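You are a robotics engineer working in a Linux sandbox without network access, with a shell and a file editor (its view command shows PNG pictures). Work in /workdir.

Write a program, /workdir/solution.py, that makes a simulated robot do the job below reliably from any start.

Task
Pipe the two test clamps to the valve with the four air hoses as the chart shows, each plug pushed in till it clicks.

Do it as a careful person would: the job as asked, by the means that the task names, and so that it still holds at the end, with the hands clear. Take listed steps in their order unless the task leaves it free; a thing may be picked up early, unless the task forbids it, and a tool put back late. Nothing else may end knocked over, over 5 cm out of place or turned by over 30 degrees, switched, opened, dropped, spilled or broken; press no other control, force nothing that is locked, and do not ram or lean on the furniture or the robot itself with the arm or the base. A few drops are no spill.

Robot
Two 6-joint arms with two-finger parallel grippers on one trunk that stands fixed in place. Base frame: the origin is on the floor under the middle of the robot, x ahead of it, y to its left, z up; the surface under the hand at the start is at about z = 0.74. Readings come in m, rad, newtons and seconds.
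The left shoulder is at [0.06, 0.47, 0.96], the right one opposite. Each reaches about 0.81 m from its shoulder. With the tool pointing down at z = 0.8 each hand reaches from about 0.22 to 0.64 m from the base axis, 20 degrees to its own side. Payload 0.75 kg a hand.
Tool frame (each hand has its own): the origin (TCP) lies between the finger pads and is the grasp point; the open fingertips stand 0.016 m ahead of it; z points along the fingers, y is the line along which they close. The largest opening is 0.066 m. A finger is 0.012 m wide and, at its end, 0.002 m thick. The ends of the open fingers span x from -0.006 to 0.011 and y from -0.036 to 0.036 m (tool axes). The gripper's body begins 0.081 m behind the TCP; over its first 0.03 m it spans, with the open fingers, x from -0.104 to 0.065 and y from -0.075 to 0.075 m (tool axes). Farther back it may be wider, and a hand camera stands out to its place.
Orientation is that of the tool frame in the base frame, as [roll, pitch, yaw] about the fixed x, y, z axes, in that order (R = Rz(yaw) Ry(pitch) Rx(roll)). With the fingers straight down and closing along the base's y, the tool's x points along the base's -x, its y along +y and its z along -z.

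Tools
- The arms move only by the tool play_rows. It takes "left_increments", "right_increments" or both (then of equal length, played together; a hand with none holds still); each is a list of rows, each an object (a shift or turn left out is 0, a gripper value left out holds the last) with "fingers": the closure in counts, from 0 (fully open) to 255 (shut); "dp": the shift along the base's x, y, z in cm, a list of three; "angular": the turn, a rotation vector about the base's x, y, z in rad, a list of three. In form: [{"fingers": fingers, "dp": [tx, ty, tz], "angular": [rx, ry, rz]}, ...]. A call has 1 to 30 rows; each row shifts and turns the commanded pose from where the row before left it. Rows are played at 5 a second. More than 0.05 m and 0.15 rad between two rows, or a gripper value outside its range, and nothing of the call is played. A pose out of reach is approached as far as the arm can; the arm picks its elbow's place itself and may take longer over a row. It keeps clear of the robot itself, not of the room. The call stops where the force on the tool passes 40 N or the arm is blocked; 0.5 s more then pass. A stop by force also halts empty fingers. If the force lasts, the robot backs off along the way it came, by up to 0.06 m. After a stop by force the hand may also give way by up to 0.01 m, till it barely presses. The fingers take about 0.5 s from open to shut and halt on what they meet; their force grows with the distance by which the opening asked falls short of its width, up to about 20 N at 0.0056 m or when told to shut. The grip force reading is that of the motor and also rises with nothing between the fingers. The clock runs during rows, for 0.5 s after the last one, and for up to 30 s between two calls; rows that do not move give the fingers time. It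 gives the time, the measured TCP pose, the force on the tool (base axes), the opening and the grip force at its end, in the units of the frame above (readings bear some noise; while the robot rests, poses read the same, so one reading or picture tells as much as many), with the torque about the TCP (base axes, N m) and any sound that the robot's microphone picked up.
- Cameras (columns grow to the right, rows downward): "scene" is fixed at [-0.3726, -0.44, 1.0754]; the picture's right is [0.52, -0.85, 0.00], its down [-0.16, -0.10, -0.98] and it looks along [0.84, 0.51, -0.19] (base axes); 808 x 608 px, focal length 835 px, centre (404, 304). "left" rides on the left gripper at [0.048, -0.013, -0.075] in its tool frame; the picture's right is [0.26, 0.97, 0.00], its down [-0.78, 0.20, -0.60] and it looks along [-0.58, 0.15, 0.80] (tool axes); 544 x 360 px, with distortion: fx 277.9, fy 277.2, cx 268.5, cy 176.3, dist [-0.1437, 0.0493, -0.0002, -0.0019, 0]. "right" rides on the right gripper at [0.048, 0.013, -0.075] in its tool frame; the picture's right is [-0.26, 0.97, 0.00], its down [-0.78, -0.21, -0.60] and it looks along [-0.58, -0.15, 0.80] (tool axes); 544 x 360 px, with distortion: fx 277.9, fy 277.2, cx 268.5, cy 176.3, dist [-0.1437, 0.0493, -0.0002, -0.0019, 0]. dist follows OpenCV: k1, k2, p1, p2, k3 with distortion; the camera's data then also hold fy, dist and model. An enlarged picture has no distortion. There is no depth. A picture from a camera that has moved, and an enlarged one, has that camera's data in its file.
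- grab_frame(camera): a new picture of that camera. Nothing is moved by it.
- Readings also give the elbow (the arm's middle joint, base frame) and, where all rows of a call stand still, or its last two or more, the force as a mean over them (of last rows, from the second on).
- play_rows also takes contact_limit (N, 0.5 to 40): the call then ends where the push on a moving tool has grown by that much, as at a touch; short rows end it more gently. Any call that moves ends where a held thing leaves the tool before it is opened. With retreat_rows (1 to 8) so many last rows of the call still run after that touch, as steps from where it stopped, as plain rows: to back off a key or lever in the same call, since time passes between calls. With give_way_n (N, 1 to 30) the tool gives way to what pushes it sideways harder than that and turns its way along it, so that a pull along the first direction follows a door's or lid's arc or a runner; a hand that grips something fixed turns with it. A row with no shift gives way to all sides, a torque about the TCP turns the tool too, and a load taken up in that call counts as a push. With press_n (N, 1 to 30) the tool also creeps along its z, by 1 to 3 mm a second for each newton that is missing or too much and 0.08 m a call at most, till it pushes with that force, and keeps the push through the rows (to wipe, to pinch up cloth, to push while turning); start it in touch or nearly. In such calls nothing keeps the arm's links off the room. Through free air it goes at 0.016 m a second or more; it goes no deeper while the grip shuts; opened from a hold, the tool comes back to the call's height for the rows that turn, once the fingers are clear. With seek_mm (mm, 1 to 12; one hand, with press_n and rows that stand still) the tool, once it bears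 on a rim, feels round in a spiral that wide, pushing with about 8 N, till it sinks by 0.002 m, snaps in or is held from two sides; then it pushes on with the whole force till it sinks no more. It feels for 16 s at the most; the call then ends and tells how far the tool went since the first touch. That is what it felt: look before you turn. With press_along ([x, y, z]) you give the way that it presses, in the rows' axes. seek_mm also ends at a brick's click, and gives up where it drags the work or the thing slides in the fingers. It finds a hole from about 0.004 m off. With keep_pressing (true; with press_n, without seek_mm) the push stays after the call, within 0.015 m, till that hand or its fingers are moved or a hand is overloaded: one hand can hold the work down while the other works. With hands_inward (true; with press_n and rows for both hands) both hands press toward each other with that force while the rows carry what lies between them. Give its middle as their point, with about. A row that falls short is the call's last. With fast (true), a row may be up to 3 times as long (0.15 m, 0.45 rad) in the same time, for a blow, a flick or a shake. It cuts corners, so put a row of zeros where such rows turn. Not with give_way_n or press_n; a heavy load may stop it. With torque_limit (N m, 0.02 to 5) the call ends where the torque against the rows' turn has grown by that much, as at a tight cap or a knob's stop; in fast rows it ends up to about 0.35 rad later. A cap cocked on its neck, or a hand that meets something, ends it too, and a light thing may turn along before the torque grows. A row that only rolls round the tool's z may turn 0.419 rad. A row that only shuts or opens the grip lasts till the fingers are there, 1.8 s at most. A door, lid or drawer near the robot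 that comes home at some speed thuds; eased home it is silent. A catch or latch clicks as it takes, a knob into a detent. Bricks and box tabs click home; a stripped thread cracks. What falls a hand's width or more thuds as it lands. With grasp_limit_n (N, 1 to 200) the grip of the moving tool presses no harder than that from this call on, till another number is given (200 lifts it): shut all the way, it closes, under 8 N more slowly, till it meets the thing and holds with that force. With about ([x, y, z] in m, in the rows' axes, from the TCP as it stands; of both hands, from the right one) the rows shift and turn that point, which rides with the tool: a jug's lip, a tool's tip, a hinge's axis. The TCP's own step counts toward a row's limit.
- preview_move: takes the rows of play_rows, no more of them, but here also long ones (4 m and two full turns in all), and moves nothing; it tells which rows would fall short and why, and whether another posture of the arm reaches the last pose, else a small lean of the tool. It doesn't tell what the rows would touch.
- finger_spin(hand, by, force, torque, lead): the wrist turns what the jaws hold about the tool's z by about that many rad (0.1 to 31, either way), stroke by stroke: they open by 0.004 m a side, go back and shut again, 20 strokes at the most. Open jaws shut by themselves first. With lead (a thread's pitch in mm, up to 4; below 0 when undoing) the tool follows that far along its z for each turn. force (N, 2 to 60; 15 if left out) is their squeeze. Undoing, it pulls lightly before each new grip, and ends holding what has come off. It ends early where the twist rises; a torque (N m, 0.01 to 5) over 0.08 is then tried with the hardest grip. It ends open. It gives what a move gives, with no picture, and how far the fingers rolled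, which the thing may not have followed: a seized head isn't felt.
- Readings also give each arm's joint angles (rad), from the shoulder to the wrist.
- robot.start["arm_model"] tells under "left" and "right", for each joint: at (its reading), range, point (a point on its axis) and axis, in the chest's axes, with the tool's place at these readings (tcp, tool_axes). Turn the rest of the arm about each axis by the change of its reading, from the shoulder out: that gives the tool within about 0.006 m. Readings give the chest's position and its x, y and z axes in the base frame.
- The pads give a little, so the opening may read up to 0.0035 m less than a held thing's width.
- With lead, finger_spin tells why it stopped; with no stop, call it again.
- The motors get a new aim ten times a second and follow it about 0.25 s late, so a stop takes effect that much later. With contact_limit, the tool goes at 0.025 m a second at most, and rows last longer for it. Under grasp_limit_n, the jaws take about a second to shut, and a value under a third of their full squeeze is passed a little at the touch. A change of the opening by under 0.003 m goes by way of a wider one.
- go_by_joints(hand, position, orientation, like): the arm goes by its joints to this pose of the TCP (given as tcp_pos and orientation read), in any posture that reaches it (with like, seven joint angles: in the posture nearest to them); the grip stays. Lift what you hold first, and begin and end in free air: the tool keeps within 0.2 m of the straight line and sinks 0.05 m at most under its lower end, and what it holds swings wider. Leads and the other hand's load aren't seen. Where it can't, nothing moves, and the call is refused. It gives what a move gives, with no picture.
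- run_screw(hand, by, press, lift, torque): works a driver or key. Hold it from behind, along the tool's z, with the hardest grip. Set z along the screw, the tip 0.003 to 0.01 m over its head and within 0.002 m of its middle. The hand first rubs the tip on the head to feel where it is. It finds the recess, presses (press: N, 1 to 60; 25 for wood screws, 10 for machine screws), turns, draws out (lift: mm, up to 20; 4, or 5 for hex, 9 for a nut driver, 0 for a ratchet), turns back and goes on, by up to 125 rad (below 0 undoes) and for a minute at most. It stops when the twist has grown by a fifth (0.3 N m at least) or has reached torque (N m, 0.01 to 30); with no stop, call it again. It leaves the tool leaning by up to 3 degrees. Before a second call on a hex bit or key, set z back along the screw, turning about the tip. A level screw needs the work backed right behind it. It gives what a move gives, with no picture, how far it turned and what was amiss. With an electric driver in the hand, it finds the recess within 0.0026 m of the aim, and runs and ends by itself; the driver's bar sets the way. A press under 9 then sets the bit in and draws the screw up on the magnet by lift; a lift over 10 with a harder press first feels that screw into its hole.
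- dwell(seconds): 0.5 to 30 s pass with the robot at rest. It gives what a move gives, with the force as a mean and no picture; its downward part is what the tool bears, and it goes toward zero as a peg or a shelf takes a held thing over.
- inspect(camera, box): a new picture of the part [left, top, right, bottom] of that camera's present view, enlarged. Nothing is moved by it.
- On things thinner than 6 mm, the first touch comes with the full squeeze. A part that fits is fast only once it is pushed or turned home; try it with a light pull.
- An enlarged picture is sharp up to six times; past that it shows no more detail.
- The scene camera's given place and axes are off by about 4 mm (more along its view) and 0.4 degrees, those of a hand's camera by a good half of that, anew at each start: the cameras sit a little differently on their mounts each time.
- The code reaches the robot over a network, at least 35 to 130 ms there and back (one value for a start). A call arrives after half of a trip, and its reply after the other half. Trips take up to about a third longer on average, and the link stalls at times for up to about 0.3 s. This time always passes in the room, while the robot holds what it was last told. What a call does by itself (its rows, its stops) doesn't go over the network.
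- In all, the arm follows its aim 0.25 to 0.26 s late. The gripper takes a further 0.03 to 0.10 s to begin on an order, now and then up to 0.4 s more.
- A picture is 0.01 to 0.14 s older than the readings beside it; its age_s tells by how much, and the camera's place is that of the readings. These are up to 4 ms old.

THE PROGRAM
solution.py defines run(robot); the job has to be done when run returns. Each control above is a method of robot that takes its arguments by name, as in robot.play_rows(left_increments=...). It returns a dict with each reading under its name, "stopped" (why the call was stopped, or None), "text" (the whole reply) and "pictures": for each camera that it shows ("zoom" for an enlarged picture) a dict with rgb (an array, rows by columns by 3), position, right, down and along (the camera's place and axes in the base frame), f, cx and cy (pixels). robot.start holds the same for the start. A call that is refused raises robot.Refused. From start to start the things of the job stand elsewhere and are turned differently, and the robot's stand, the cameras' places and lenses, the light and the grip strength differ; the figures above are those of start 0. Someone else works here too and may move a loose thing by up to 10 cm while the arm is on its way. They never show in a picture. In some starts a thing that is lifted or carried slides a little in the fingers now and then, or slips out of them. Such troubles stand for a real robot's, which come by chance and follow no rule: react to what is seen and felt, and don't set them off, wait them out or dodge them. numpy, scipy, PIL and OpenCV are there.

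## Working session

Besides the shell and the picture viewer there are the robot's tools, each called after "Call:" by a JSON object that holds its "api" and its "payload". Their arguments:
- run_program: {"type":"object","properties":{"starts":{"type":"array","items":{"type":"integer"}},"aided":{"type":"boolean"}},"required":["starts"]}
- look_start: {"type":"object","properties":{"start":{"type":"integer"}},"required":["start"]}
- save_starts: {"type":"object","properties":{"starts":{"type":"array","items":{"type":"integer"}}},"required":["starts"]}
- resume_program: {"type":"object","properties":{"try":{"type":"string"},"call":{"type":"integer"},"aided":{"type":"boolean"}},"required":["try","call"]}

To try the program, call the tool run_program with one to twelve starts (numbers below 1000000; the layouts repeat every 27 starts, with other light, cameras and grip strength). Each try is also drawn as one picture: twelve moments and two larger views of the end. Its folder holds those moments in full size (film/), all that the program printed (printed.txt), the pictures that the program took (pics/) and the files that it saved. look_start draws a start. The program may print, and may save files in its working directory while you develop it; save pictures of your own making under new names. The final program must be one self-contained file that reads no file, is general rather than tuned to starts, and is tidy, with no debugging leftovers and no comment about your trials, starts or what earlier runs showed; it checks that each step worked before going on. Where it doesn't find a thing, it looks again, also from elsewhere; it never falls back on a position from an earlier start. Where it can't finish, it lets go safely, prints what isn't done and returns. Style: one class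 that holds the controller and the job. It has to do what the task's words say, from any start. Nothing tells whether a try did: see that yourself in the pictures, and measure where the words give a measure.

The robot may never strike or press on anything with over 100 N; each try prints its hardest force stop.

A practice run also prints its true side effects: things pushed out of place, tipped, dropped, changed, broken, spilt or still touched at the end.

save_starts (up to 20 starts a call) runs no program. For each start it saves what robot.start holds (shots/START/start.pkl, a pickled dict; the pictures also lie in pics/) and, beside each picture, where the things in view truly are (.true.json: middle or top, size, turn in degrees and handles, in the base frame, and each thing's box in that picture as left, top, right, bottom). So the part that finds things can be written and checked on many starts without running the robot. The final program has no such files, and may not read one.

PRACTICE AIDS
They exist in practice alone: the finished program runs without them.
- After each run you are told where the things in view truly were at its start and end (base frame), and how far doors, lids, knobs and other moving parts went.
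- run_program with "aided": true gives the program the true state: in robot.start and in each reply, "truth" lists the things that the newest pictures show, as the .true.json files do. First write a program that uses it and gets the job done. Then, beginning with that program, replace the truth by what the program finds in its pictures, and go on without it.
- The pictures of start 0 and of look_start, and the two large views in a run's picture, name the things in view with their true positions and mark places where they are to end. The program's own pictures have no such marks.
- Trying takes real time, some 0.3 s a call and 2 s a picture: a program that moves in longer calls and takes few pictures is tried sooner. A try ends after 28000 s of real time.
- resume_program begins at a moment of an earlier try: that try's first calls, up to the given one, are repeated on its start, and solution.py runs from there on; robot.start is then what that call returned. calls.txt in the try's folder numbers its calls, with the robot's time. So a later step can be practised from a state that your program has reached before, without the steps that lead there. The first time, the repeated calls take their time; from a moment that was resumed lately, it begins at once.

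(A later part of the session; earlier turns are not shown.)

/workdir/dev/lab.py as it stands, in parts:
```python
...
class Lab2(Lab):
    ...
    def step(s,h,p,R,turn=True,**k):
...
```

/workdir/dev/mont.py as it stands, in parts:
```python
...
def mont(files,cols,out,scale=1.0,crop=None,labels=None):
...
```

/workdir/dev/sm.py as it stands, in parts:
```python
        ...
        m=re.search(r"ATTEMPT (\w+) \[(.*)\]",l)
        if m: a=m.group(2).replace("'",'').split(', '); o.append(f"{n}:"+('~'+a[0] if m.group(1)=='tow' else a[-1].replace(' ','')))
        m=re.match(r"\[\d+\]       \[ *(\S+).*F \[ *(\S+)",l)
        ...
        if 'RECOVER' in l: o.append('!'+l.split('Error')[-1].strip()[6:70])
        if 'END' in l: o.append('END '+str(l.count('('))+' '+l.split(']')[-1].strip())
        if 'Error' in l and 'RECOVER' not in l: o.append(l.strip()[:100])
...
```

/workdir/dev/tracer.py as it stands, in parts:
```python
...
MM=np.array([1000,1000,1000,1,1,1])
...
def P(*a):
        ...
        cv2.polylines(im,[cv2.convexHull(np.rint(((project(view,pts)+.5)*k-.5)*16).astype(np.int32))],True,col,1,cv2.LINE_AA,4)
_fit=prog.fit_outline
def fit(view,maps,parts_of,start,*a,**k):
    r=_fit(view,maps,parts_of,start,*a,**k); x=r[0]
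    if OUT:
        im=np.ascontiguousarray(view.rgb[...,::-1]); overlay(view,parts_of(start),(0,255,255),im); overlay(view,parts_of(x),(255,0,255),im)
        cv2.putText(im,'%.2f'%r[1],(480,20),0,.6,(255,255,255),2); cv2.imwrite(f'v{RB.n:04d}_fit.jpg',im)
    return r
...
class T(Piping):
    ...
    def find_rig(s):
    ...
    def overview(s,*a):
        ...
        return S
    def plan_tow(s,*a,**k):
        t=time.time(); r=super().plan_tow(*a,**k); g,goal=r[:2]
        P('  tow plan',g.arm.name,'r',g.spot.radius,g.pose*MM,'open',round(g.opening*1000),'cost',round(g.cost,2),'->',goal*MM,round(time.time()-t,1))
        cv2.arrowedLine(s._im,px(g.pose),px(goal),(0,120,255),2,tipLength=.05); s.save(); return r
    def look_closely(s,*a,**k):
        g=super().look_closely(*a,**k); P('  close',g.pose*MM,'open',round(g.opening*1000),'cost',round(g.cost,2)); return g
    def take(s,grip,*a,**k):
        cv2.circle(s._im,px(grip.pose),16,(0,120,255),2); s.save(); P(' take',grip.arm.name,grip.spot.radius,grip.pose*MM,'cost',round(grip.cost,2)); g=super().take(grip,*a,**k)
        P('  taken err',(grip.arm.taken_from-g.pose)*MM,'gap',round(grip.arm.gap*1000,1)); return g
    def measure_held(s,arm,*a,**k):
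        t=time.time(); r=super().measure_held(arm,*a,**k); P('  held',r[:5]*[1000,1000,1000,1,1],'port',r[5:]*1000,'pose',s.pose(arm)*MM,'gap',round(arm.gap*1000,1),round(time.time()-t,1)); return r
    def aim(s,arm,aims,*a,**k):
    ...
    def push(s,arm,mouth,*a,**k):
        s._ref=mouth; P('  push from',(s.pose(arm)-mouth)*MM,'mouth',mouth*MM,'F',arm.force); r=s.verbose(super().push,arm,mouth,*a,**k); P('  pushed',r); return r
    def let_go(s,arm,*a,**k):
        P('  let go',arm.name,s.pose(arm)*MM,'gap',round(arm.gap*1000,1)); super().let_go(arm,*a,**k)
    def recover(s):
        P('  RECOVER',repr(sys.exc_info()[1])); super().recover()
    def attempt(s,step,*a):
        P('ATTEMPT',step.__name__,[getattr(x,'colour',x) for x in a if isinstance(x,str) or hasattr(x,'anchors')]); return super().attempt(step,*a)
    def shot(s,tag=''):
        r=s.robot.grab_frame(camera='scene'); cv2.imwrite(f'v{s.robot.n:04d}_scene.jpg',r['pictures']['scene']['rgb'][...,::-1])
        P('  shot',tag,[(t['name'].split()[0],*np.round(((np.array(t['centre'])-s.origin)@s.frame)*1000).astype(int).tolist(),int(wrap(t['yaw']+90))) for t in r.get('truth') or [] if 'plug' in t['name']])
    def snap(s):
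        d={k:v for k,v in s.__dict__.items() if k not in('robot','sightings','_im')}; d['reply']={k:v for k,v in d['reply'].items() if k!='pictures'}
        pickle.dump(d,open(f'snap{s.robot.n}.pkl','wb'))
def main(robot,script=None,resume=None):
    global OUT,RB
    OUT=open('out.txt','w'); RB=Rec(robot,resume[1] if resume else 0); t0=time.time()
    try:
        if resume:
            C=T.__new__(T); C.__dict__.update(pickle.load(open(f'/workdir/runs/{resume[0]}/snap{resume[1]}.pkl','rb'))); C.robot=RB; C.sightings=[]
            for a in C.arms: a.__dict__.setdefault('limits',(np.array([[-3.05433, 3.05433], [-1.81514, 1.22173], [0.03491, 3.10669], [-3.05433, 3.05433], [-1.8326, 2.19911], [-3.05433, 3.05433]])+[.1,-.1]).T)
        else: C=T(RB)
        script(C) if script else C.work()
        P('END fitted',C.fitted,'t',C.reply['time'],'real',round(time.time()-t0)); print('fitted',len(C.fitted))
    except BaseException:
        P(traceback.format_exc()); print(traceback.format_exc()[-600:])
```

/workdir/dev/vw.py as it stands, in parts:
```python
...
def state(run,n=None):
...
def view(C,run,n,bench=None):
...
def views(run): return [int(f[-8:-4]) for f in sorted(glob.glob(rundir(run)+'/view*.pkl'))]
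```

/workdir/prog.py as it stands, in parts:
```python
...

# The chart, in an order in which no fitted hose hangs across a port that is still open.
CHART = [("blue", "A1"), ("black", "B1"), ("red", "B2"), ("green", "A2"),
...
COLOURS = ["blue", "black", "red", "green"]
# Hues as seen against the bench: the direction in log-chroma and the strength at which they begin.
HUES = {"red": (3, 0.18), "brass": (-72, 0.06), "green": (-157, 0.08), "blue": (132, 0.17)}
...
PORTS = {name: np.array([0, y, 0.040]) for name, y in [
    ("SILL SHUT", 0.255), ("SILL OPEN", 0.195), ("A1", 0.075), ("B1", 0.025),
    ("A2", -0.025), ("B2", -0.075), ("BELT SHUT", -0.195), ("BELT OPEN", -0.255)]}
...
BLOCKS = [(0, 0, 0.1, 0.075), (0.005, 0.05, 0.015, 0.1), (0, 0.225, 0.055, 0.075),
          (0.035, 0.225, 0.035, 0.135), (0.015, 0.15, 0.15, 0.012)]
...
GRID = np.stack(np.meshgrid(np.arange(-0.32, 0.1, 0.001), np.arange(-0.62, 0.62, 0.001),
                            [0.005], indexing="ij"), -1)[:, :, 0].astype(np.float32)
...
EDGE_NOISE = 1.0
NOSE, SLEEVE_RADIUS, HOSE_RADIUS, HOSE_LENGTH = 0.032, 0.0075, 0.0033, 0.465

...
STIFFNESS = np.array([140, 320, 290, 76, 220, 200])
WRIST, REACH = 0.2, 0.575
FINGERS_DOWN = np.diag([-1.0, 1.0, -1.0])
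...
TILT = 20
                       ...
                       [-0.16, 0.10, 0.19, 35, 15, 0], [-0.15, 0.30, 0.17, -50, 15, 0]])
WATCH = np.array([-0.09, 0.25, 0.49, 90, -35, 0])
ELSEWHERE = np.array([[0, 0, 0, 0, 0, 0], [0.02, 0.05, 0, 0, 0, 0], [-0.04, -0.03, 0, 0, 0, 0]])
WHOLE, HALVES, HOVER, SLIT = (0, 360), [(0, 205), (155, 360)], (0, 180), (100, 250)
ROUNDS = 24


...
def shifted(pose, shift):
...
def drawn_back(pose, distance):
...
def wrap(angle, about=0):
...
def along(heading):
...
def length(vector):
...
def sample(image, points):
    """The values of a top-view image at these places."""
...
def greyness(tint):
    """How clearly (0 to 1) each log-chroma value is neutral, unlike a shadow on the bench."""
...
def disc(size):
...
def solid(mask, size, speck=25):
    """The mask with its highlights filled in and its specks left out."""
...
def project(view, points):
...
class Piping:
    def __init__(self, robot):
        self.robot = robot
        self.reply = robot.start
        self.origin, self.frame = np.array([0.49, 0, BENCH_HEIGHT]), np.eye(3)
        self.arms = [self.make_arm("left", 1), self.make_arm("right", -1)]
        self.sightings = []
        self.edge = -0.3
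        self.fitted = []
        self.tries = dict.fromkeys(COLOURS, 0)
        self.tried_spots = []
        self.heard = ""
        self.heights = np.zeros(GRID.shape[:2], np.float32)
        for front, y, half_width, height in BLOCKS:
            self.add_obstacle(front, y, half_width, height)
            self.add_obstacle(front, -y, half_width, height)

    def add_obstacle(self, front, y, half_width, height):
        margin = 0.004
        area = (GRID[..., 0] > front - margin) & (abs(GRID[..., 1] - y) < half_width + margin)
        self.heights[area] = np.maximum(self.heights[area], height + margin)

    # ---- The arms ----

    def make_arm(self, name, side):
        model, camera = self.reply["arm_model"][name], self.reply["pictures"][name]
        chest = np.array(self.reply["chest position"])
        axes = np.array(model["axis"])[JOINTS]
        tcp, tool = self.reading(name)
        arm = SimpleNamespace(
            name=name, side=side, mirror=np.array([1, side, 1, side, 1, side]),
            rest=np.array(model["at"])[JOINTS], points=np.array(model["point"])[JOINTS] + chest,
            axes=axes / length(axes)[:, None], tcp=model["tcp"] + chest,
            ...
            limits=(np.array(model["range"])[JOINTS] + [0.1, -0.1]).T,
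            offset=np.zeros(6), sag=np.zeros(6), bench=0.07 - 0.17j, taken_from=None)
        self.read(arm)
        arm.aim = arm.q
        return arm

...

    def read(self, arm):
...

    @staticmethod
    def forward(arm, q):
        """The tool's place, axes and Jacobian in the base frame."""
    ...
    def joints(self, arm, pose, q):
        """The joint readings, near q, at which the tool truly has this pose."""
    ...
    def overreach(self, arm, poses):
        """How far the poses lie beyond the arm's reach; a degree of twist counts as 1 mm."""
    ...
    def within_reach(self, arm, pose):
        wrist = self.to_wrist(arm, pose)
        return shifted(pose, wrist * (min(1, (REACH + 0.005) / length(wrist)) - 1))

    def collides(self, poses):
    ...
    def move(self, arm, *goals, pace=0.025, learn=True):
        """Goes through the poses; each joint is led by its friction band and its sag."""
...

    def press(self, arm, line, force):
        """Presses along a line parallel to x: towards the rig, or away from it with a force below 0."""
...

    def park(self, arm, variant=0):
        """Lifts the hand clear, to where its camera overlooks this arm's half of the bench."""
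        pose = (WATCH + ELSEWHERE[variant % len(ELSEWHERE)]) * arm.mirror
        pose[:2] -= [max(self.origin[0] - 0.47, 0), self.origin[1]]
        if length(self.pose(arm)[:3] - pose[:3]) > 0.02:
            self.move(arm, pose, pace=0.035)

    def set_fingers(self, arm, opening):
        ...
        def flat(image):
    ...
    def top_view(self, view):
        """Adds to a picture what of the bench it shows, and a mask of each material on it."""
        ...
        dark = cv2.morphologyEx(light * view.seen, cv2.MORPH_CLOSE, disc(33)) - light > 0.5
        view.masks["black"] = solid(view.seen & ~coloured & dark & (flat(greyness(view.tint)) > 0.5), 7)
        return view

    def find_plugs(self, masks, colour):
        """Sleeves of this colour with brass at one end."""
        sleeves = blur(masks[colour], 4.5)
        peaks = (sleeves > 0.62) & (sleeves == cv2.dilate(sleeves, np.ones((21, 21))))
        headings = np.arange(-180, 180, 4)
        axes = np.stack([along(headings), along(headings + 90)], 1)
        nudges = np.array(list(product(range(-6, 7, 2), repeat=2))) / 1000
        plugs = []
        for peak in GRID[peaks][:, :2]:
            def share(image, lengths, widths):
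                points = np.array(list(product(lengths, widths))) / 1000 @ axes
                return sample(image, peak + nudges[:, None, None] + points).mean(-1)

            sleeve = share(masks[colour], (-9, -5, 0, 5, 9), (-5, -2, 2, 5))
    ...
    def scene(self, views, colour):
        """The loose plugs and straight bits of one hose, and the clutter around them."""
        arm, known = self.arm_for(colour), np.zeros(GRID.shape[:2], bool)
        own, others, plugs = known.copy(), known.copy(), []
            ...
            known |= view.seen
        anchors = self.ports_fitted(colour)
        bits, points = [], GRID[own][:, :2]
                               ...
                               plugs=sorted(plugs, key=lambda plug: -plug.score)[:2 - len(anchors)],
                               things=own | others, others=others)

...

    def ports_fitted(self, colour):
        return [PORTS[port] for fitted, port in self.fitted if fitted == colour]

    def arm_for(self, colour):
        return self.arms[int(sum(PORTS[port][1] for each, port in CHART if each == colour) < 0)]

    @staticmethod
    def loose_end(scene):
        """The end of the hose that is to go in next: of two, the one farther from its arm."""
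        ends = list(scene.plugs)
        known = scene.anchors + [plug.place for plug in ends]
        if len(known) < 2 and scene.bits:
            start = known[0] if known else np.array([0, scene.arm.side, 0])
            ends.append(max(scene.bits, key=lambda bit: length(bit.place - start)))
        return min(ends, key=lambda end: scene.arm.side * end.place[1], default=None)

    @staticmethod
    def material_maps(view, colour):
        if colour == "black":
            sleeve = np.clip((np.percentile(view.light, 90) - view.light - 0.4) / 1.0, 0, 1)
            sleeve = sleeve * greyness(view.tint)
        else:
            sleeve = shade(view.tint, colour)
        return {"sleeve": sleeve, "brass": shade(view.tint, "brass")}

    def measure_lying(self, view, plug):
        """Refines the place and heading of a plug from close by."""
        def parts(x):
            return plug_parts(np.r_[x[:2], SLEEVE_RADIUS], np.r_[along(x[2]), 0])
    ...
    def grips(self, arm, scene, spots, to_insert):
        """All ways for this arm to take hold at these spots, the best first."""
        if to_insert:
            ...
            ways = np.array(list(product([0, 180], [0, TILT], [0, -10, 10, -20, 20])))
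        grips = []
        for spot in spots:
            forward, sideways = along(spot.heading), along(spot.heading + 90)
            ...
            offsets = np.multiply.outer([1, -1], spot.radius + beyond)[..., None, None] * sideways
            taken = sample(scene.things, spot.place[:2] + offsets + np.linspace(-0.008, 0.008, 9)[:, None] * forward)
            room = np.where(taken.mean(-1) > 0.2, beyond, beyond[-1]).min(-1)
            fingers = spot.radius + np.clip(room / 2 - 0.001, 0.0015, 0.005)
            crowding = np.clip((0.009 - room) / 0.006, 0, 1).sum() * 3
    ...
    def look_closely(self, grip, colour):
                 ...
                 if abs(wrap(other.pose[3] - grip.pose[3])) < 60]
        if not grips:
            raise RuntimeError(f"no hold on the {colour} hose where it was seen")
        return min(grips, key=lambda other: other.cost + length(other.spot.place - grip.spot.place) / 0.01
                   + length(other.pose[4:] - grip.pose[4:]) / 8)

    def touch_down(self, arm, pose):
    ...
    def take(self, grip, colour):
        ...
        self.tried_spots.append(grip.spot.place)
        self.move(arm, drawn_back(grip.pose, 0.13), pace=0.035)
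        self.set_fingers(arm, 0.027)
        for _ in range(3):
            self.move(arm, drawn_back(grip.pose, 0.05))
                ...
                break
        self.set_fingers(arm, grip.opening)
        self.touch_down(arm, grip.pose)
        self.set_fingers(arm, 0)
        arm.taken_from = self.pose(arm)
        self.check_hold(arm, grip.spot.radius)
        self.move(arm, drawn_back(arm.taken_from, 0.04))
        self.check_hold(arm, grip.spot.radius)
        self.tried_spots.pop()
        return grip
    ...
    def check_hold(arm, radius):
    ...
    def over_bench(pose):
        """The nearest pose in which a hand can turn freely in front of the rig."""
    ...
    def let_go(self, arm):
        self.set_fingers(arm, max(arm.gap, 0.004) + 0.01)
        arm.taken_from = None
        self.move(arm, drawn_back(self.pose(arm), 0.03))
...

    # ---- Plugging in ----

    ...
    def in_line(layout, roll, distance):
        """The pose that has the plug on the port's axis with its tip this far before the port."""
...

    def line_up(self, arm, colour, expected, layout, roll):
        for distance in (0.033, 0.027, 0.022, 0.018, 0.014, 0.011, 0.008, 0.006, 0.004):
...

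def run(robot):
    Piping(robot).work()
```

View /workdir/tmp/p1.png

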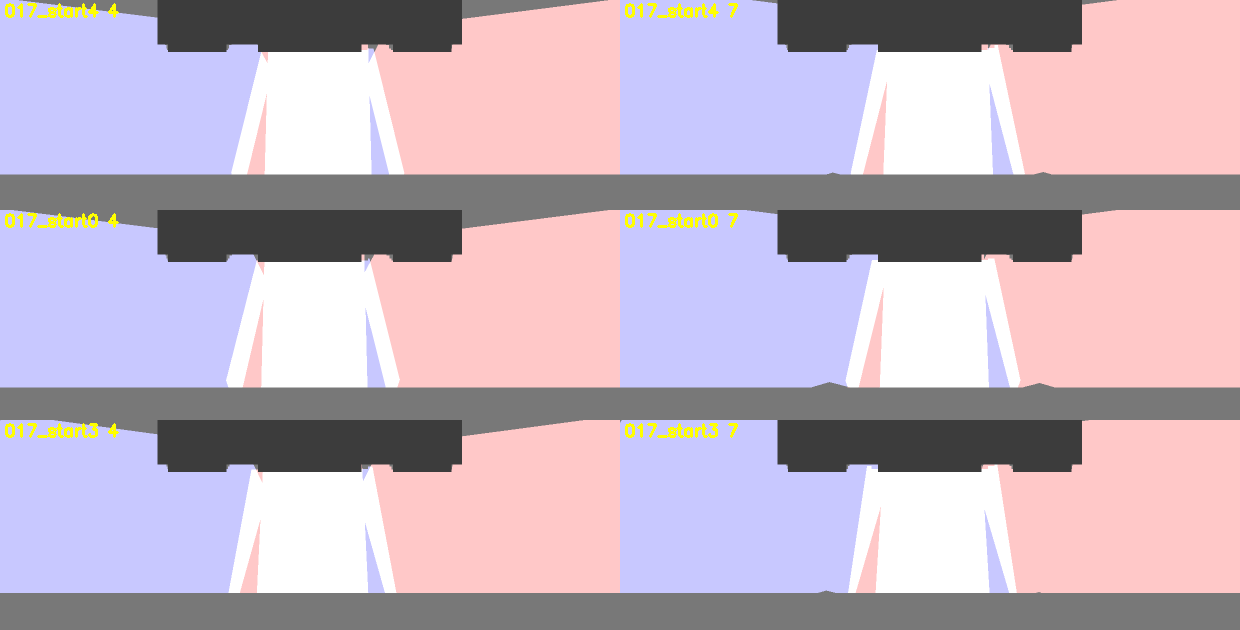

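```bash
cd /workdir && cp prog.py src/prog_025.py && python3 - <<'E'
s=open('prog.py').read()
def rep(a,b,n=1):
    global s
    assert s.count(a)==n,(a,s.count(a))
    s=s.replace(a,b)
def between(a,b,new):
    global s
    i=s.index(a); j=s.index(b,i) if b else len(s)
    s=s[:i]+new+s[j:]

between('# The chart, in an order','# Hues as seen','''# The chart: each hose's port on the valve and on its clamp, the inner loops first.
CHART = {"black": ("B1", "SILL OPEN"), "red": ("B2", "BELT SHUT"),
         "blue": ("A1", "SILL SHUT"), "green": ("A2", "BELT OPEN")}
''')
rep('WRIST, REACH = 0.2, 0.575','WRIST, REACH, FULL_REACH = 0.2, 0.575, 0.595')
rep('(REACH + 0.005) / length(wrist)','FULL_REACH / length(wrist)')
rep('''WATCH = np.array([-0.09, 0.25, 0.49, 90, -35, 0])''','''WATCH = np.array([-0.09, 0.25, 0.49, 90, -35, -5])''')
rep('''WHOLE, HALVES, HOVER, SLIT''','''LAYING = np.array([[-0.04, 0.33, 0.5, -70, 40, 0], [-0.06, 0.07, 0.25, -60, 25, 0], [-0.07, 0, 0.15, -40, 20, 0],
                   [-0.075, 0, 0.06, 0, 20, 0]])
SET_ASIDE = np.array([-0.1, 0.03, 0.025, -90, TILT, 0])
WHOLE, HALVES, HOVER, SLIT''')
rep('''ROUNDS = 24
''','''# Where the plug is aimed, push after push, from where the port is seen (to the arm's side, up).
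AIMS = np.array([[0, 0, 0], [0, 0, 1.5], [0, -1.2, -0.7], [0, 1.2, -0.7]]) / 1000
ROUNDS = 30
''')
between('        self.fitted = []','    # ---- The arms','''        self.fitted = set()
        self.tries = dict.fromkeys(CHART, 0)
        self.tried_spots = []
        self.heard = ""
        self.heights = self.obstacles()

    def obstacles(self, margin=0.004):
        """The height of the rig and its fitted plugs over each place on the bench."""
        blocks = [(front, side * y, half_width, height) for front, y, half_width, height in BLOCKS for side in (1, -1)]
        blocks += [(-0.04, PORTS[name][1], SLEEVE_RADIUS, PORTS[name][2] + SLEEVE_RADIUS) for name in self.fitted]
        return np.max([(height + margin) * (GRID[..., 0] > front - margin) * (abs(GRID[..., 1] - y) < half_width + margin)
                       for front, y, half_width, height in blocks], axis=0)

''')
rep('bench=0.07 - 0.17j, taken_from=None)','bench=0.07 - 0.17j,\n            bias=np.array([0, -0.0005 * side, 0.0008]), put_down=None)')
rep('''    def press(self, arm, line, force):''','''    def advance(self, arm, line, step, learn=True):
        """Steps along a line parallel to x, far enough that neither shoulder nor elbow has to turn back."""
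        here = np.r_[self.pose(arm)[0], line[1:]]
        q = self.joints(arm, here, arm.q)
        rates = (self.joints(arm, shifted(here, [0.001, 0, 0]), q) - q) / 0.001
        ahead = np.clip(((arm.q - q) / rates)[1:3].max(), 0, 0.003)
        self.move(arm, shifted(here, [ahead + step, 0, 0]), learn=learn)

    def press(self, arm, line, force):''')
rep('''        pose = (WATCH + ELSEWHERE[variant % len(ELSEWHERE)]) * arm.mirror
        pose[:2] -= [max(self.origin[0] - 0.47, 0), self.origin[1]]
''','''        too_far = max(self.origin[0] - 0.47, 0)
        pose = (WATCH + ELSEWHERE[variant % len(ELSEWHERE)] - too_far * np.array([1, 0, 0, 0, 0, 110])) * arm.mirror
        pose[1] -= self.origin[1]
''')
rep('things=own | others, others=others)','own=own, others=others)')
between('    def ports_fitted','    @staticmethod\n    def material_maps','''    def ports_fitted(self, colour):
        return [PORTS[name] for name in CHART[colour] if name in self.fitted]

    def arm_for(self, colour):
        return self.arms[int(PORTS[CHART[colour][1]][1] < 0)]

    @staticmethod
    def lies_under(scene, other):
        """Whether the other hose interrupts this one more than this one does the other."""
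        def covered(a, b):
            return (solid(a.own, 19) & ~a.own & b.own).sum()

        return covered(scene, other) > covered(other, scene) + 10

    @staticmethod
    def loose_end(scene):
        """Where the loose plug nearest to its arm lies, or would lie if the hose went on straight."""
        ends = [plug.place for plug in scene.plugs]
        known = scene.anchors + ends
        if len(known) < 2 and scene.bits:
            start = known[0] if known else min((bit.place for bit in scene.bits), key=lambda p: scene.arm.side * p[1])
            last = max(scene.bits, key=lambda bit: length(bit.place - start))
            way, onwards = (last.place - start)[:2], along(last.heading)
            hidden = max(HOSE_LENGTH - length(way), 0.03)
            ends.append(last.place + np.r_[hidden * onwards * np.sign(onwards @ way), 0])
        return max(ends, key=lambda end: scene.arm.side * end[1] - max(-0.25 - end[0], 0) * 9, default=None)

''')
rep('taken = sample(scene.things, spot.place[:2]','taken = sample(things, spot.place[:2]')
rep('''        grips = []
        for spot in spots:''','''        grips, things = [], scene.own | scene.others
        for spot in spots:''')
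rep('np.clip(room / 2 - 0.001, 0.0015, 0.005)','np.minimum(room / 2 - 0.0017, 0.005)')
rep('''        if not grips:
            raise RuntimeError(f"no hold on the {colour} hose where it was seen")
        return min(grips, key=lambda other: other.cost + length(other.spot.place - grip.spot.place) / 0.01
                   + length(other.pose[4:] - grip.pose[4:]) / 8)
''','''        return min(grips, default=None, key=lambda other: other.cost + length(other.pose[4:] - grip.pose[4:]) / 8
                   + length(other.spot.place - grip.spot.place) / 0.01)

    def home_in(self, grip, colour):
        """Hovers over the spot, and looks again till the grip is as planned."""
        arm, misses = grip.arm, 0
        self.move(arm, drawn_back(grip.pose, 0.13), pace=0.035)
        self.set_fingers(arm, 0.027 if grip.pose[0] > -0.05 else 0.045)
        for _ in range(4):
            self.move(arm, drawn_back(shifted(grip.pose, np.r_[0.01 * misses * along(grip.pose[3]), 0]), 0.05 + 0.01 * misses))
            seen = self.look_closely(grip, colour)
            if not seen:
                misses += 1
            elif length(seen.pose[:3] - grip.pose[:3]) < 0.014 and abs(wrap(seen.pose[3:] - grip.pose[3:])).max() < 12:
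                return seen
            if misses > 2:
                break
            grip = seen or grip
        raise RuntimeError(f"no hold on the {colour} hose where it was seen")
''')
between('''        self.move(arm, drawn_back(grip.pose, 0.13), pace=0.035)
        self.set_fingers(arm, 0.027)
''','        self.set_fingers(arm, grip.opening)','''        grip = self.home_in(grip, colour)
''')
rep('''        arm.taken_from = self.pose(arm)
        self.check_hold(arm, grip.spot.radius)
        self.move(arm, drawn_back(arm.taken_from, 0.04))
''','''        self.check_hold(arm, grip.spot.radius)
        arm.put_down = drawn_back(self.pose(arm), 0.003)
        self.move(arm, drawn_back(self.pose(arm), 0.04))
''')
rep('arm.taken_from = None','arm.put_down = None')
between('    def plan_tow','    # ---- Plugging in','''    def plan_shift(self, scene, end):
        """The grip and goal that leave the end of the hose best placed for the arm that fits it."""
        def beyond(values, limit):
            return 100 * np.maximum(values - limit, 0)

        arm, side = scene.arm, scene.arm.side
        goals = np.array(list(product(np.arange(-0.06, self.edge + 0.04, -0.02), np.arange(-0.15, 0.56, 0.02) * side,
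                                      np.array([65, 90, 115]) * side)))
        places, headings, ones = goals[:, :2], goals[:, 2], np.ones(len(goals))
        clearance = cv2.distanceTransform((~scene.others).astype(np.uint8), cv2.DIST_L2, 5) / 1000
        spots = [spot for spot in scene.plugs + scene.bits if length(spot.place - end) < 0.3]
        best = (np.inf, None, None)
        for grip in [grip for each in self.arms for grip in self.grips(each, scene, spots, False)]:
            spot, trail = grip.spot, length(end - grip.spot.place)
            forwards = spot.heading + 180 * (along(spot.heading) @ (end - spot.place)[:2] < 0)
            swing, way = wrap(headings - forwards), places - spot.place[:2]
            landing = places + trail * along(headings)
            picks = np.c_[landing, 0.016 * ones, headings, TILT * ones, 0 * ones]
            drops = np.c_[places, (grip.pose[2] + 0.004) * ones, grip.pose[3] + swing, grip.pose[4] * ones, 0 * ones]
            cost = (grip.cost + (grip.arm is not arm) + 12 * trail + 4 * length(way) + abs(swing) / 60
                    + 2 * self.failures_at(spot)
                    + beyond(self.overreach(arm, picks), -0.03) + beyond(-length(landing - end[:2]), -0.04)
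                    + beyond(landing[:, 0], -0.07) / 3 + beyond(self.edge - landing[:, 0], -0.08) / 2
                    + beyond(-sample(clearance, landing), -0.03) + beyond(-sample(clearance, places), -0.02) / 2)
            possible = self.overreach(grip.arm, drops) < 0
            if scene.anchors:
                slack = max(HOSE_LENGTH - trail - 0.08, length(spot.place - scene.anchors[0]))
                possible &= length(places - scene.anchors[0][:2]) < slack
            else:
                cost += beyond(-way @ along(forwards), 0) / 8
            choice = np.where(possible, cost, np.inf).argmin()
            if possible[choice] and cost[choice] < best[0]:
                best = (cost[choice], grip, drops[choice])
        if best[1] is None:
            raise RuntimeError(f"the {scene.colour} hose offers no hold")
        return best[1:]

    def failures_at(self, spot):
        return sum(length(spot.place - tried) < 0.025 for tried in self.tried_spots)

    def shift(self, scene, end):
        """Carries the end of a hose to a free place within its arm's reach."""
        planned, goal = self.plan_shift(scene, end)
        arm = self.take(planned, scene.colour).arm
        lift = [0, 0, min(0.04 + 0.55 * length(end - planned.spot.place), 0.15)]
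        self.move(arm, self.over_bench(shifted(arm.put_down, lift)), self.over_bench(shifted(goal, lift)), goal)
        self.let_go(arm)

    def lay_out(self, arm, port):
        """Lifts the whole hose by the plug in hand and lays it down with its tail beside the rig."""
        pose, to_port = self.pose(arm), [0, port[1], 0]
        peeled = np.r_[pose[:2] - 0.1 * along(pose[3]), 0.3, pose[3], TILT, 0]
        hanging = np.r_[-0.07, 0.4 * arm.side, 0.5, pose[3], 42, 0]
        self.move(arm, peeled, hanging, *shifted(LAYING * arm.mirror, to_port), pace=0.02)
        arm.put_down = shifted(SET_ASIDE * arm.mirror, to_port)

''')
between('    def line_up','def run(robot)','''    def mouth(self, arm, layout):
        """The pose that has the plug's tip at the port, leaning no more than the arm's reach demands."""
        for roll in -arm.side * np.arange(31):
            if self.overreach(arm, self.in_line(layout, roll, -0.02)) < 0:
                break
        return shifted(self.in_line(layout, roll, 0), arm.bias)

    def line_up(self, arm, colour, expected, layout, aim):
        """Brings the plug's tip just before the port, measuring both on the way."""
        mouth = shifted(self.mouth(arm, layout), aim)
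        self.move(arm, shifted(mouth, [-0.036, 0, 0]))
        for distance in (0.028, 0.019, 0.005):
            for _ in range(6):
                rest = mouth[0] - self.pose(arm)[0]
                if rest > distance:
                    self.advance(arm, mouth, 0.001 + rest / 8)
            if distance > 0.01:
                self.check_hold(arm, SLEEVE_RADIUS)
                layout = self.measure_held(arm, colour, expected, layout)
                mouth = shifted(self.mouth(arm, layout), aim)
        if layout[0] > 0.009 or self.collides(shifted(mouth, [SEATED - 0.004, 0, 0])):
            raise RuntimeError(f"the {colour} plug has shifted in the fingers")
        return layout, mouth

    def push(self, arm, mouth):
        """Pushes along the port's axis, ever harder, till the plug clicks or sticks. Gives the depth."""
        free, force, depth = arm.force[0], 0, self.pose(arm)[0] - mouth[0]
        self.heard = ""
        while not self.clicked() and depth < 0.02 and force < (13 if depth < ENTERED else 45):
            before = depth
            if force:
                self.press(arm, mouth, force)
            else:
                self.advance(arm, mouth, 0.0015, learn=False)
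            depth, resistance = self.pose(arm)[0] - mouth[0], free - arm.force[0]
            if depth - before < 0.001 or (not force and resistance > 3):
                force += 3
            if length(arm.force) > 32 or (depth < ENTERED and resistance > 11):
                break
        if self.clicked():
            self.press(arm, mouth, min(force, 12))
        self.aim(arm, [arm.q + arm.sag])
        return depth

    def clicked(self):
        return self.heard.rfind("snap") > self.heard.rfind("pop")

    def push_from_behind(self, arm, mouth, layout):
        """Takes hold of a plug that is half in behind its sleeve, where the fingers cannot slide, and pushes."""
        behind = shifted(mouth, [layout[0] - 0.022, 0, 0])
        self.set_fingers(arm, 0.02)
        self.move(arm, shifted(behind, [0.002, 0, 0]))
        self.advance(arm, behind, 0.003)
        self.advance(arm, behind, 0.002)
        self.set_fingers(arm, 0)
        self.push(arm, behind)

    def insert(self, arm, colour, name):
        """Pushes the plug in hand into its port till it clicks."""
        layout = expected = np.r_[0.002, 0, 0.0103, TILT, 0, PORTS[name]]
        before = shifted(self.mouth(arm, layout), [-0.043, 0, 0])
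        self.move(arm, before)
        for aim in AIMS * [1, arm.side, 1]:
            layout, mouth = self.line_up(arm, colour, expected, layout, aim)
            entered = self.push(arm, mouth) > ENTERED
            if self.clicked():
                arm.bias += np.clip(aim + (self.pose(arm) - mouth)[:3], -0.002, 0.002) * [0, 0.4, 0.4]
            elif entered:
                self.push_from_behind(arm, mouth, layout)
            if entered or self.clicked():
                break
        if not self.clicked():
            raise RuntimeError(f"the {colour} plug does not click into {name}")

    def plug_in(self, grip, colour):
        arm = self.take(grip, colour).arm
        name = next(name for name in CHART[colour] if name not in self.fitted)
        if self.ports_fitted(colour):
            self.move(arm, self.over_bench(self.pose(arm)), self.over_bench(np.r_[PORTS[name], 0, TILT, 0]))
        else:
            self.lay_out(arm, PORTS[name])
        self.insert(arm, colour, name)
        self.fitted.add(name)
        self.heights, self.tries[colour] = self.obstacles(), 0
        self.let_go(arm)

    # ---- The job ----

    def put_back(self, arm):
        if arm.put_down is not None and arm.gap > 0.002:
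            above, pose = drawn_back(arm.put_down, 0.04), self.pose(arm)
            self.move(arm, np.r_[min(pose[0], -0.06), pose[1:]], self.over_bench(pose), self.over_bench(above), above, arm.put_down)

    def recover(self):
        """Lays down what a hand still holds and lifts both hands clear."""
        for arm in self.arms:
            self.attempt(self.put_back, arm)
            if arm.gap < 0.05:
                self.attempt(self.let_go, arm)

    def next_step(self, views):
        """The colour, method and arguments of the most promising step.

        A hose that is begun is finished first, and of crossed hoses the upper one goes first.
        """
        scenes = [self.scene(views, colour) for colour in CHART if len(self.ports_fitted(colour)) < 2]
        options = []
        for order, scene in enumerate(scenes):
            rank = order / 2 + 1.5 * self.tries[scene.colour] - 10 * len(scene.anchors)
            rank += sum(8 * self.lies_under(scene, other) for other in scenes)
            for grip in self.grips(scene.arm, scene, scene.plugs, True):
                cost = grip.cost + 2 * self.failures_at(grip.spot) + 0.5 * (np.sin(np.radians(grip.spot.heading)) * scene.arm.side < 0)
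                options.append((rank + cost, scene.colour, self.plug_in, grip, scene.colour))
            end = self.loose_end(scene)
            if end is not None:
                options.append((rank + 4.5, scene.colour, self.shift, scene, end))
        if not options:
            raise RuntimeError("no loose hose is in sight")
        return min(options, key=lambda option: option[0])[1:]

    def do_step(self, variant):
        colour, step, *arguments = self.next_step(self.overview(variant))
        self.tries[colour] += 1
        step(*arguments)

    def attempt(self, step, *arguments):
        """Whether the step went through."""
        try:
            step(*arguments)
            return True
        except (RuntimeError, self.robot.Refused) as setback:
            print(f"Setback: {setback}.")
            return False

    def work(self):
        self.find_rig()
        self.pipe()

    def pipe(self):
        setbacks = 0
        for _ in range(ROUNDS):
            if len(self.fitted) == len(PORTS):
                break
            if not self.attempt(self.do_step, setbacks):
                setbacks += 1
                self.recover()
        for arm in self.arms:
            self.attempt(self.park, arm)


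''')
rep('''NOSE, SLEEVE_RADIUS''','''ENTERED, SEATED = 0.005, 0.0145
NOSE, SLEEVE_RADIUS''')
open('prog.py','w').write(s)

t=open('dev/tracer.py').read()
t=t.replace("def plan_tow(s,*a,**k):\n        t=time.time(); r=super().plan_tow(*a,**k)","def plan_shift(s,*a,**k):\n        P('  end',a[1]*1000); t=time.time(); r=super().plan_shift(*a,**k)")
t=t.replace("""g=super().look_closely(*a,**k); P('  close',g.pose*MM,'open',round(g.opening*1000),'cost',round(g.cost,2)); return g""","""g=super().look_closely(*a,**k); P('  close',*((g.pose*MM,'open',round(g.opening*1000),'cost',round(g.cost,2)) if g else ['NONE'])); return g""")
t=t.replace("P('  taken err',(grip.arm.taken_from-g.pose)*MM,'gap',round(grip.arm.gap*1000,1))","P('  taken err',(drawn_back(grip.arm.put_down,-.003)-g.pose)*MM,'gap',round(grip.arm.gap*1000,1),'grip',s.reply[grip.arm.name+'_gripper_force'])")
t=t.replace("P('  pushed',r)","P('  pushed',s.clicked(),round(r*1000,1),'bias',arm.bias*1000)")
t=t.replace("'gap',round(arm.gap*1000,1),round(time.time()-t,1)); return r","'gap',round(arm.gap*1000,1),'share %.2f'%SHARE[0]); return r")
t=t.replace("r=_fit(view,maps,parts_of,start,*a,**k); x=r[0]","r=_fit(view,maps,parts_of,start,*a,**k); x=r[0]; SHARE[0]=r[1]")
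t=t.replace("_fit=prog.fit_outline","SHARE=[0]\n_fit=prog.fit_outline")
i=t.index("    def recover(s):"); j=t.index("    def shot(s")
t=t[:i]+'''    def attempt(s,step,*a):
        def logged(*a):
            try: step(*a)
            except RuntimeError as e: P('  RECOVER',repr(e)); raise
        return super().attempt(logged,*a)
    def next_step(s,*a):
        r=super().next_step(*a); P('ATTEMPT',r[1].__name__,[r[0]]+([next(n for n in CHART[r[0]] if n not in s.fitted)] if r[1].__name__=='plug_in' else [])); return r
    def lies_under(s,a,b):
        r=super().lies_under(a,b)
        if r: P('  under',a.colour,b.colour)
        return r
    def lay_out(s,*a):
        super().lay_out(*a); s.shot('laid')
    def push_from_behind(s,*a):
        P('  BEHIND'); super().push_from_behind(*a)
'''+t[j:]
t=t.replace("P('END fitted',C.fitted,","P('END fitted',len(C.fitted),")
open('dev/tracer.py','w').write(t)
m=open('dev/sm.py').read()
m=m.replace("m.group(1)=='tow'","m.group(1)=='shift'").replace("o.append('END '+str(l.count('('))+' '+l.split(']')[-1].strip())","o.append(l.split(']')[-1].strip())")
m=m.replace("        if 'END' in l","        if 'BEHIND' in l: o.append('BEHIND')\n        if 'close NONE' in l: o.append('?')\n        if 'END' in l")
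open('dev/sm.py','w').write(m)
E
cat > dev/t9.py <<'E'
from vw import *
import time
ims=[];L=[]
for run in ['017_start%d'%i for i in range(6)]+['011_start%d'%i for i in (10,16,20,21)]:
    try: C=state(run,30)
    except Exception as e: print(run,'no state'); continue
    C.fitted=set(); C.tries=dict.fromkeys(CHART,0); C.heights=C.obstacles()
    V=[C.top_view(view(C,run,n)) for n in [n for n in views(run) if n>28][:4]]
    S=[C.scene(V,c) for c in CHART]
    cov=lambda a,b:int((solid(a.own, 19) & ~a.own & b.own).sum())
    t=time.time(); r=C.next_step(V)
    print(run,[(a.colour,b.colour,cov(a,b)) for a in S for b in S if cov(a,b)],r[0],r[1].__name__,round(time.time()-t,1))
    for s in S:
        g=C.grips(s.arm,s,s.plugs,True)
        if not g or g[0].cost>2:
            t=time.time(); e=C.loose_end(s); gr,goal=C.plan_shift(s,e); M=np.array([1000]*3+[1]*3)
            print('   ',s.colour,g and round(g[0].cost,1),'end',e*1000,gr.arm.name,gr.spot.radius,gr.pose*M,goal*M,round(time.time()-t,1))
E
cd dev && python3 t9.py
```

```text
017_start0 [('black', 'blue', 1), ('black', 'green', 38), ('blue', 'black', 36), ('blue', 'green', 1), ('green', 'black', 30), ('green', 'blue', 3)] black plug_in 0.7
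    blue 3.0 end [-60.  316.    7.5] left 0.0033 [-57.9 283.5  16.   94.9   0.    0. ] [-100.  310.   20.   90.    0.    0.] 1.5
    green [] end [ -93.  -129.     7.5] right 0.0033 [-77.7 -63.3  16.   83.5   0.    0. ] [-120. -130.   20.  115.    0.    0.] 1.3
017_start1 [] black plug_in 0.7
    green [] end [-145.   -74.     7.5] right 0.0075 [-144.9  -76.    16.   -88.     0.     0. ] [ -80. -210.   20.  -65.    0.    0.] 2.5
017_start2 [('red', 'black', 29), ('green', 'black', 31)] black plug_in 0.8
017_start3 [] black plug_in 0.7
017_start4 [('blue', 'black', 24), ('green', 'black', 32)] red plug_in 0.7
    black [] end [-27.  127.    7.5] left 0.0075 [-31.  129.4  19.2  84.    0.  -20. ] [-80.  270.   23.2  65.    0.    0. ] 0.4
017_start5 [('black', 'red', 8), ('black', 'green', 1), ('red', 'black', 28), ('red', 'blue', 1), ('red', 'green', 13), ('blue', 'black', 53), ('green', 'black', 41)] black plug_in 0.8
    blue [] end [-173.   291.     7.5] left 0.0075 [-171.9  289.3   16.   304.     0.     0. ] [-80. 410.  20. 270.   0.   0.] 1.8
011_start10 no state
011_start16 no state
011_start20 no state
011_start21 no state
```

```bash
cd /workdir/dev && cat > t10.py <<'E'
from vw import *
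BG={'blue':(255,80,0),'black':(0,0,0),'green':(0,170,0),'red':(0,0,255),'brass':(0,200,255)}
ims=[];L=[]
for run in ['017_start0','017_start5']:
    C=state(run,30)
    C.fitted=set(); C.tries=dict.fromkeys(CHART,0); C.heights=C.obstacles()
    V=[C.top_view(view(C,run,n)) for n in [n for n in views(run) if n>28][:4]]
    for v in V[0],V[2]:
        px=project(v,GRID).astype(np.float32); im=cv2.remap(v.rgb[...,::-1],px,None,cv2.INTER_CUBIC)
        m=np.full(GRID.shape,255,np.uint8)
        for n in v.masks: m[v.masks[n]]=BG[n]
        for a in im,m: ims.append(cv2.resize(a[100:300,400:860][::-1,::-1],None,fx=1.6,fy=1.6)); L.append(run+v.arm.name)
mont(ims,2,'/workdir/tmp/p1.png',1,None,L)
E
python3 t10.py
```

```text
(no output)
```

View /workdir/tmp/p1.png

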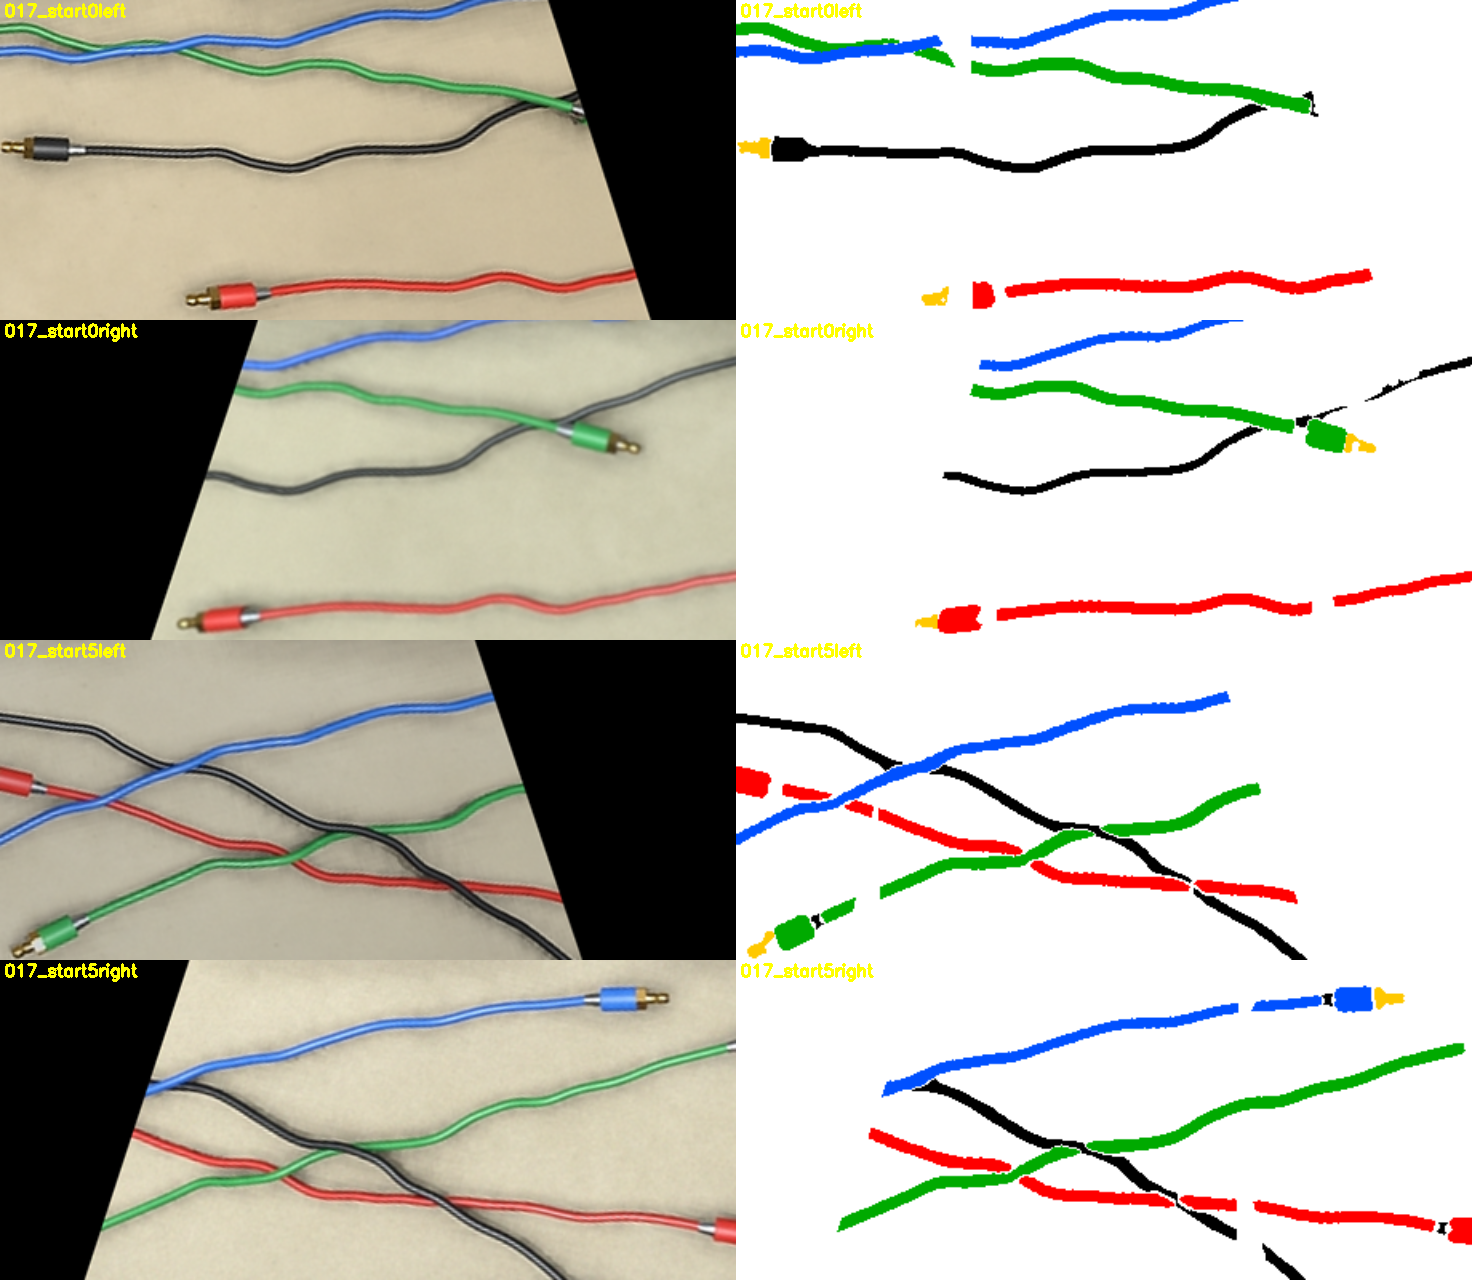

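```bash
cd /workdir && cat > dev/ed.py <<'E'
class Ed:
    def __init__(s,f='/workdir/prog.py'): s.f=f; s.s=open(f).read()
    def rep(s,a,b,n=1):
        assert s.s.count(a)==n,(a,s.s.count(a)); s.s=s.s.replace(a,b)
    def between(s,a,b,new):
        i=s.s.index(a); j=s.s.index(b,i) if b else len(s.s); s.s=s.s[:i]+new+s.s[j:]
    def __enter__(s): return s
    def __exit__(s,t,*a):
        if t is None: open(s.f,'w').write(s.s)
E
cd dev && python3 - <<'E'
from ed import Ed
with Ed() as e:
    e.rep('''(flat(greyness(view.tint)) > 0.5), 7)
        return view
''','''(flat(greyness(view.tint)) > 0.5), 7)
        view.plugs = {colour: self.find_plugs(view.masks, colour) for colour in CHART}
        for colour, plugs in view.plugs.items():
            for plug in plugs:
                forwards, sideways = ((GRID[..., :2] - plug.place[:2]) @ along(plug.heading + angle) for angle in (0, 90))
                ferrule = (abs(forwards + 0.016) < 0.009) & (abs(sideways) < 0.006)
                view.masks["black"] &= ~ferrule
                view.masks[colour] |= ferrule & (abs(sideways) < 0.004)
        return view

    @staticmethod
    def merged(views):
        """The masks of several top views as one, the first views before the others."""
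        return {name: np.select([view.seen for view in views], [view.masks[name] for view in views], False)
                for name in views[0].masks}
''')
    e.between('''        arm, known = self.arm_for(colour), np.zeros''','''        anchors = self.ports_fitted''','''        arm, plugs = self.arm_for(colour), []
        views = sorted(views, key=lambda view: view.arm is not arm)
        for plug in [plug for view in views for plug in view.plugs[colour]]:
            if all(length(plug.place - other.place) > 0.035 for other in plugs):
                plugs.append(plug)
        masks = self.merged(views)
        own = masks.pop(colour)
''')
    e.rep('own=own, others=others)','own=own, others=np.any(list(masks.values()), axis=0))')
    e.between('    def lies_under','    @staticmethod\n    def loose_end','''    def lies_under(masks, colour, other):
        """Whether a hose is in more pieces than the other where they meet. Black is too faint to tell by."""
        def pieces(a, b):
            labels = ndimage.label(masks[a], np.ones((3, 3)))[0]
            count = len(np.unique(labels[masks[a] & ndimage.binary_dilation(masks[b], disc(9))]))
            return 1.5 if a == "black" and count else count

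        return pieces(colour, other) > pieces(other, colour)

''')
    e.rep('''        options = []
        for order''','''        masks, options = self.merged(views), []
        for order''')
    e.rep("self.lies_under(scene, other) for other in scenes)","self.lies_under(masks, scene.colour, other.colour) for other in scenes)")
with Ed('tracer.py') as e:
    e.rep('''def lies_under(s,a,b):
        r=super().lies_under(a,b)
        if r: P('  under',a.colour,b.colour)''','''def lies_under(s,m,a,b):
        r=super().lies_under(m,a,b)
        if r: P('  under',a,b)''')
with Ed('t9.py') as e:
    e.rep("[(a.colour,b.colour,cov(a,b)) for a in S for b in S if cov(a,b)]","[(a,b) for a in CHART for b in CHART if C.lies_under(C.merged(V),a,b)]")
    e.rep("+['011_start%d'%i for i in (10,16,20,21)]","")
E
python3 t9.py
```

```text
017_start0 [('black', 'blue'), ('green', 'black'), ('green', 'blue')] red plug_in 1.7
    blue 3.0 end [-60.  316.    7.5] left 0.0033 [-57.7 284.6  16.   93.3   0.    0. ] [-100.  310.   20.   90.    0.    0.] 1.3
    green [] end [ -93.  -129.     7.5] right 0.0033 [-77.7 -63.3  16.   83.5   0.    0. ] [-120. -130.   20.  115.    0.    0.] 1.2
017_start1 [] black plug_in 1.9
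    green [] end [-145.   -74.     7.5] right 0.0075 [-144.9  -76.    16.   -88.     0.     0. ] [ -80. -210.   20.  -65.    0.    0.] 2.2
017_start2 [] black plug_in 1.9
017_start3 [] black plug_in 1.6
017_start4 [] red plug_in 2.0
    black [] end [-27.  127.    7.5] left 0.0075 [-31.  129.4  19.2  84.    0.  -20. ] [-80.  270.   23.2  65.    0.    0. ] 0.4
017_start5 [('black', 'blue'), ('red', 'black'), ('red', 'blue'), ('red', 'green'), ('green', 'black')] blue shift 2.0
    blue [] end [-173.   291.     7.5] left 0.0075 [-171.9  289.3   16.   304.     0.     0. ] [-80. 410.  20. 270.   0.   0.] 1.9
```

```bash
cd /workdir/dev && cat > t10.py <<'E'
from vw import *
BG={'blue':(255,80,0),'black':(0,0,0),'green':(0,170,0),'red':(0,0,255),'brass':(0,200,255)}
run='017_start0'
C=state(run,30)
C.fitted=set(); C.tries=dict.fromkeys(CHART,0); C.heights=C.obstacles()
V=[C.top_view(view(C,run,n)) for n in [n for n in views(run) if n>28][:4]]
M=C.merged(V); m=np.full(GRID.shape,255,np.uint8)
for n in M: m[M[n]]=BG[n]
for v in V: print({c:[(p.place[:2]*1000,p.heading,round(p.score,2)) for p in v.plugs[c]] for c in CHART if v.plugs[c]})
cv2.imwrite('/workdir/tmp/p1.png',cv2.resize(m[190:320,380:1000][::-1,::-1],None,fx=2.4,fy=2.4,interpolation=0))
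E
python3 t10.py
```

```text
{'black': [(array([-114.,  207.]), np.int64(88), np.float64(2.0))], 'red': [(array([-205.,   89.]), np.int64(96), np.float64(1.27))], 'blue': [(array([-60., 316.]), np.int64(100), np.float64(1.62))], 'green': [(array([-46., 330.]), np.int64(160), np.float64(1.29))]}
{'blue': [(array([-61., 321.]), np.int64(96), np.float64(1.95))], 'green': [(array([-44., 330.]), np.int64(96), np.float64(2.0))]}
{'black': [(array([ -41., -243.]), np.int64(-76), np.float64(1.83))], 'red': [(array([-208.,   98.]), np.int64(92), np.float64(1.78))], 'green': [(array([ -93., -129.]), np.int64(-104), np.float64(1.78))]}
{'red': [(array([-161., -371.]), np.int64(-84), np.float64(2.0))]}
```

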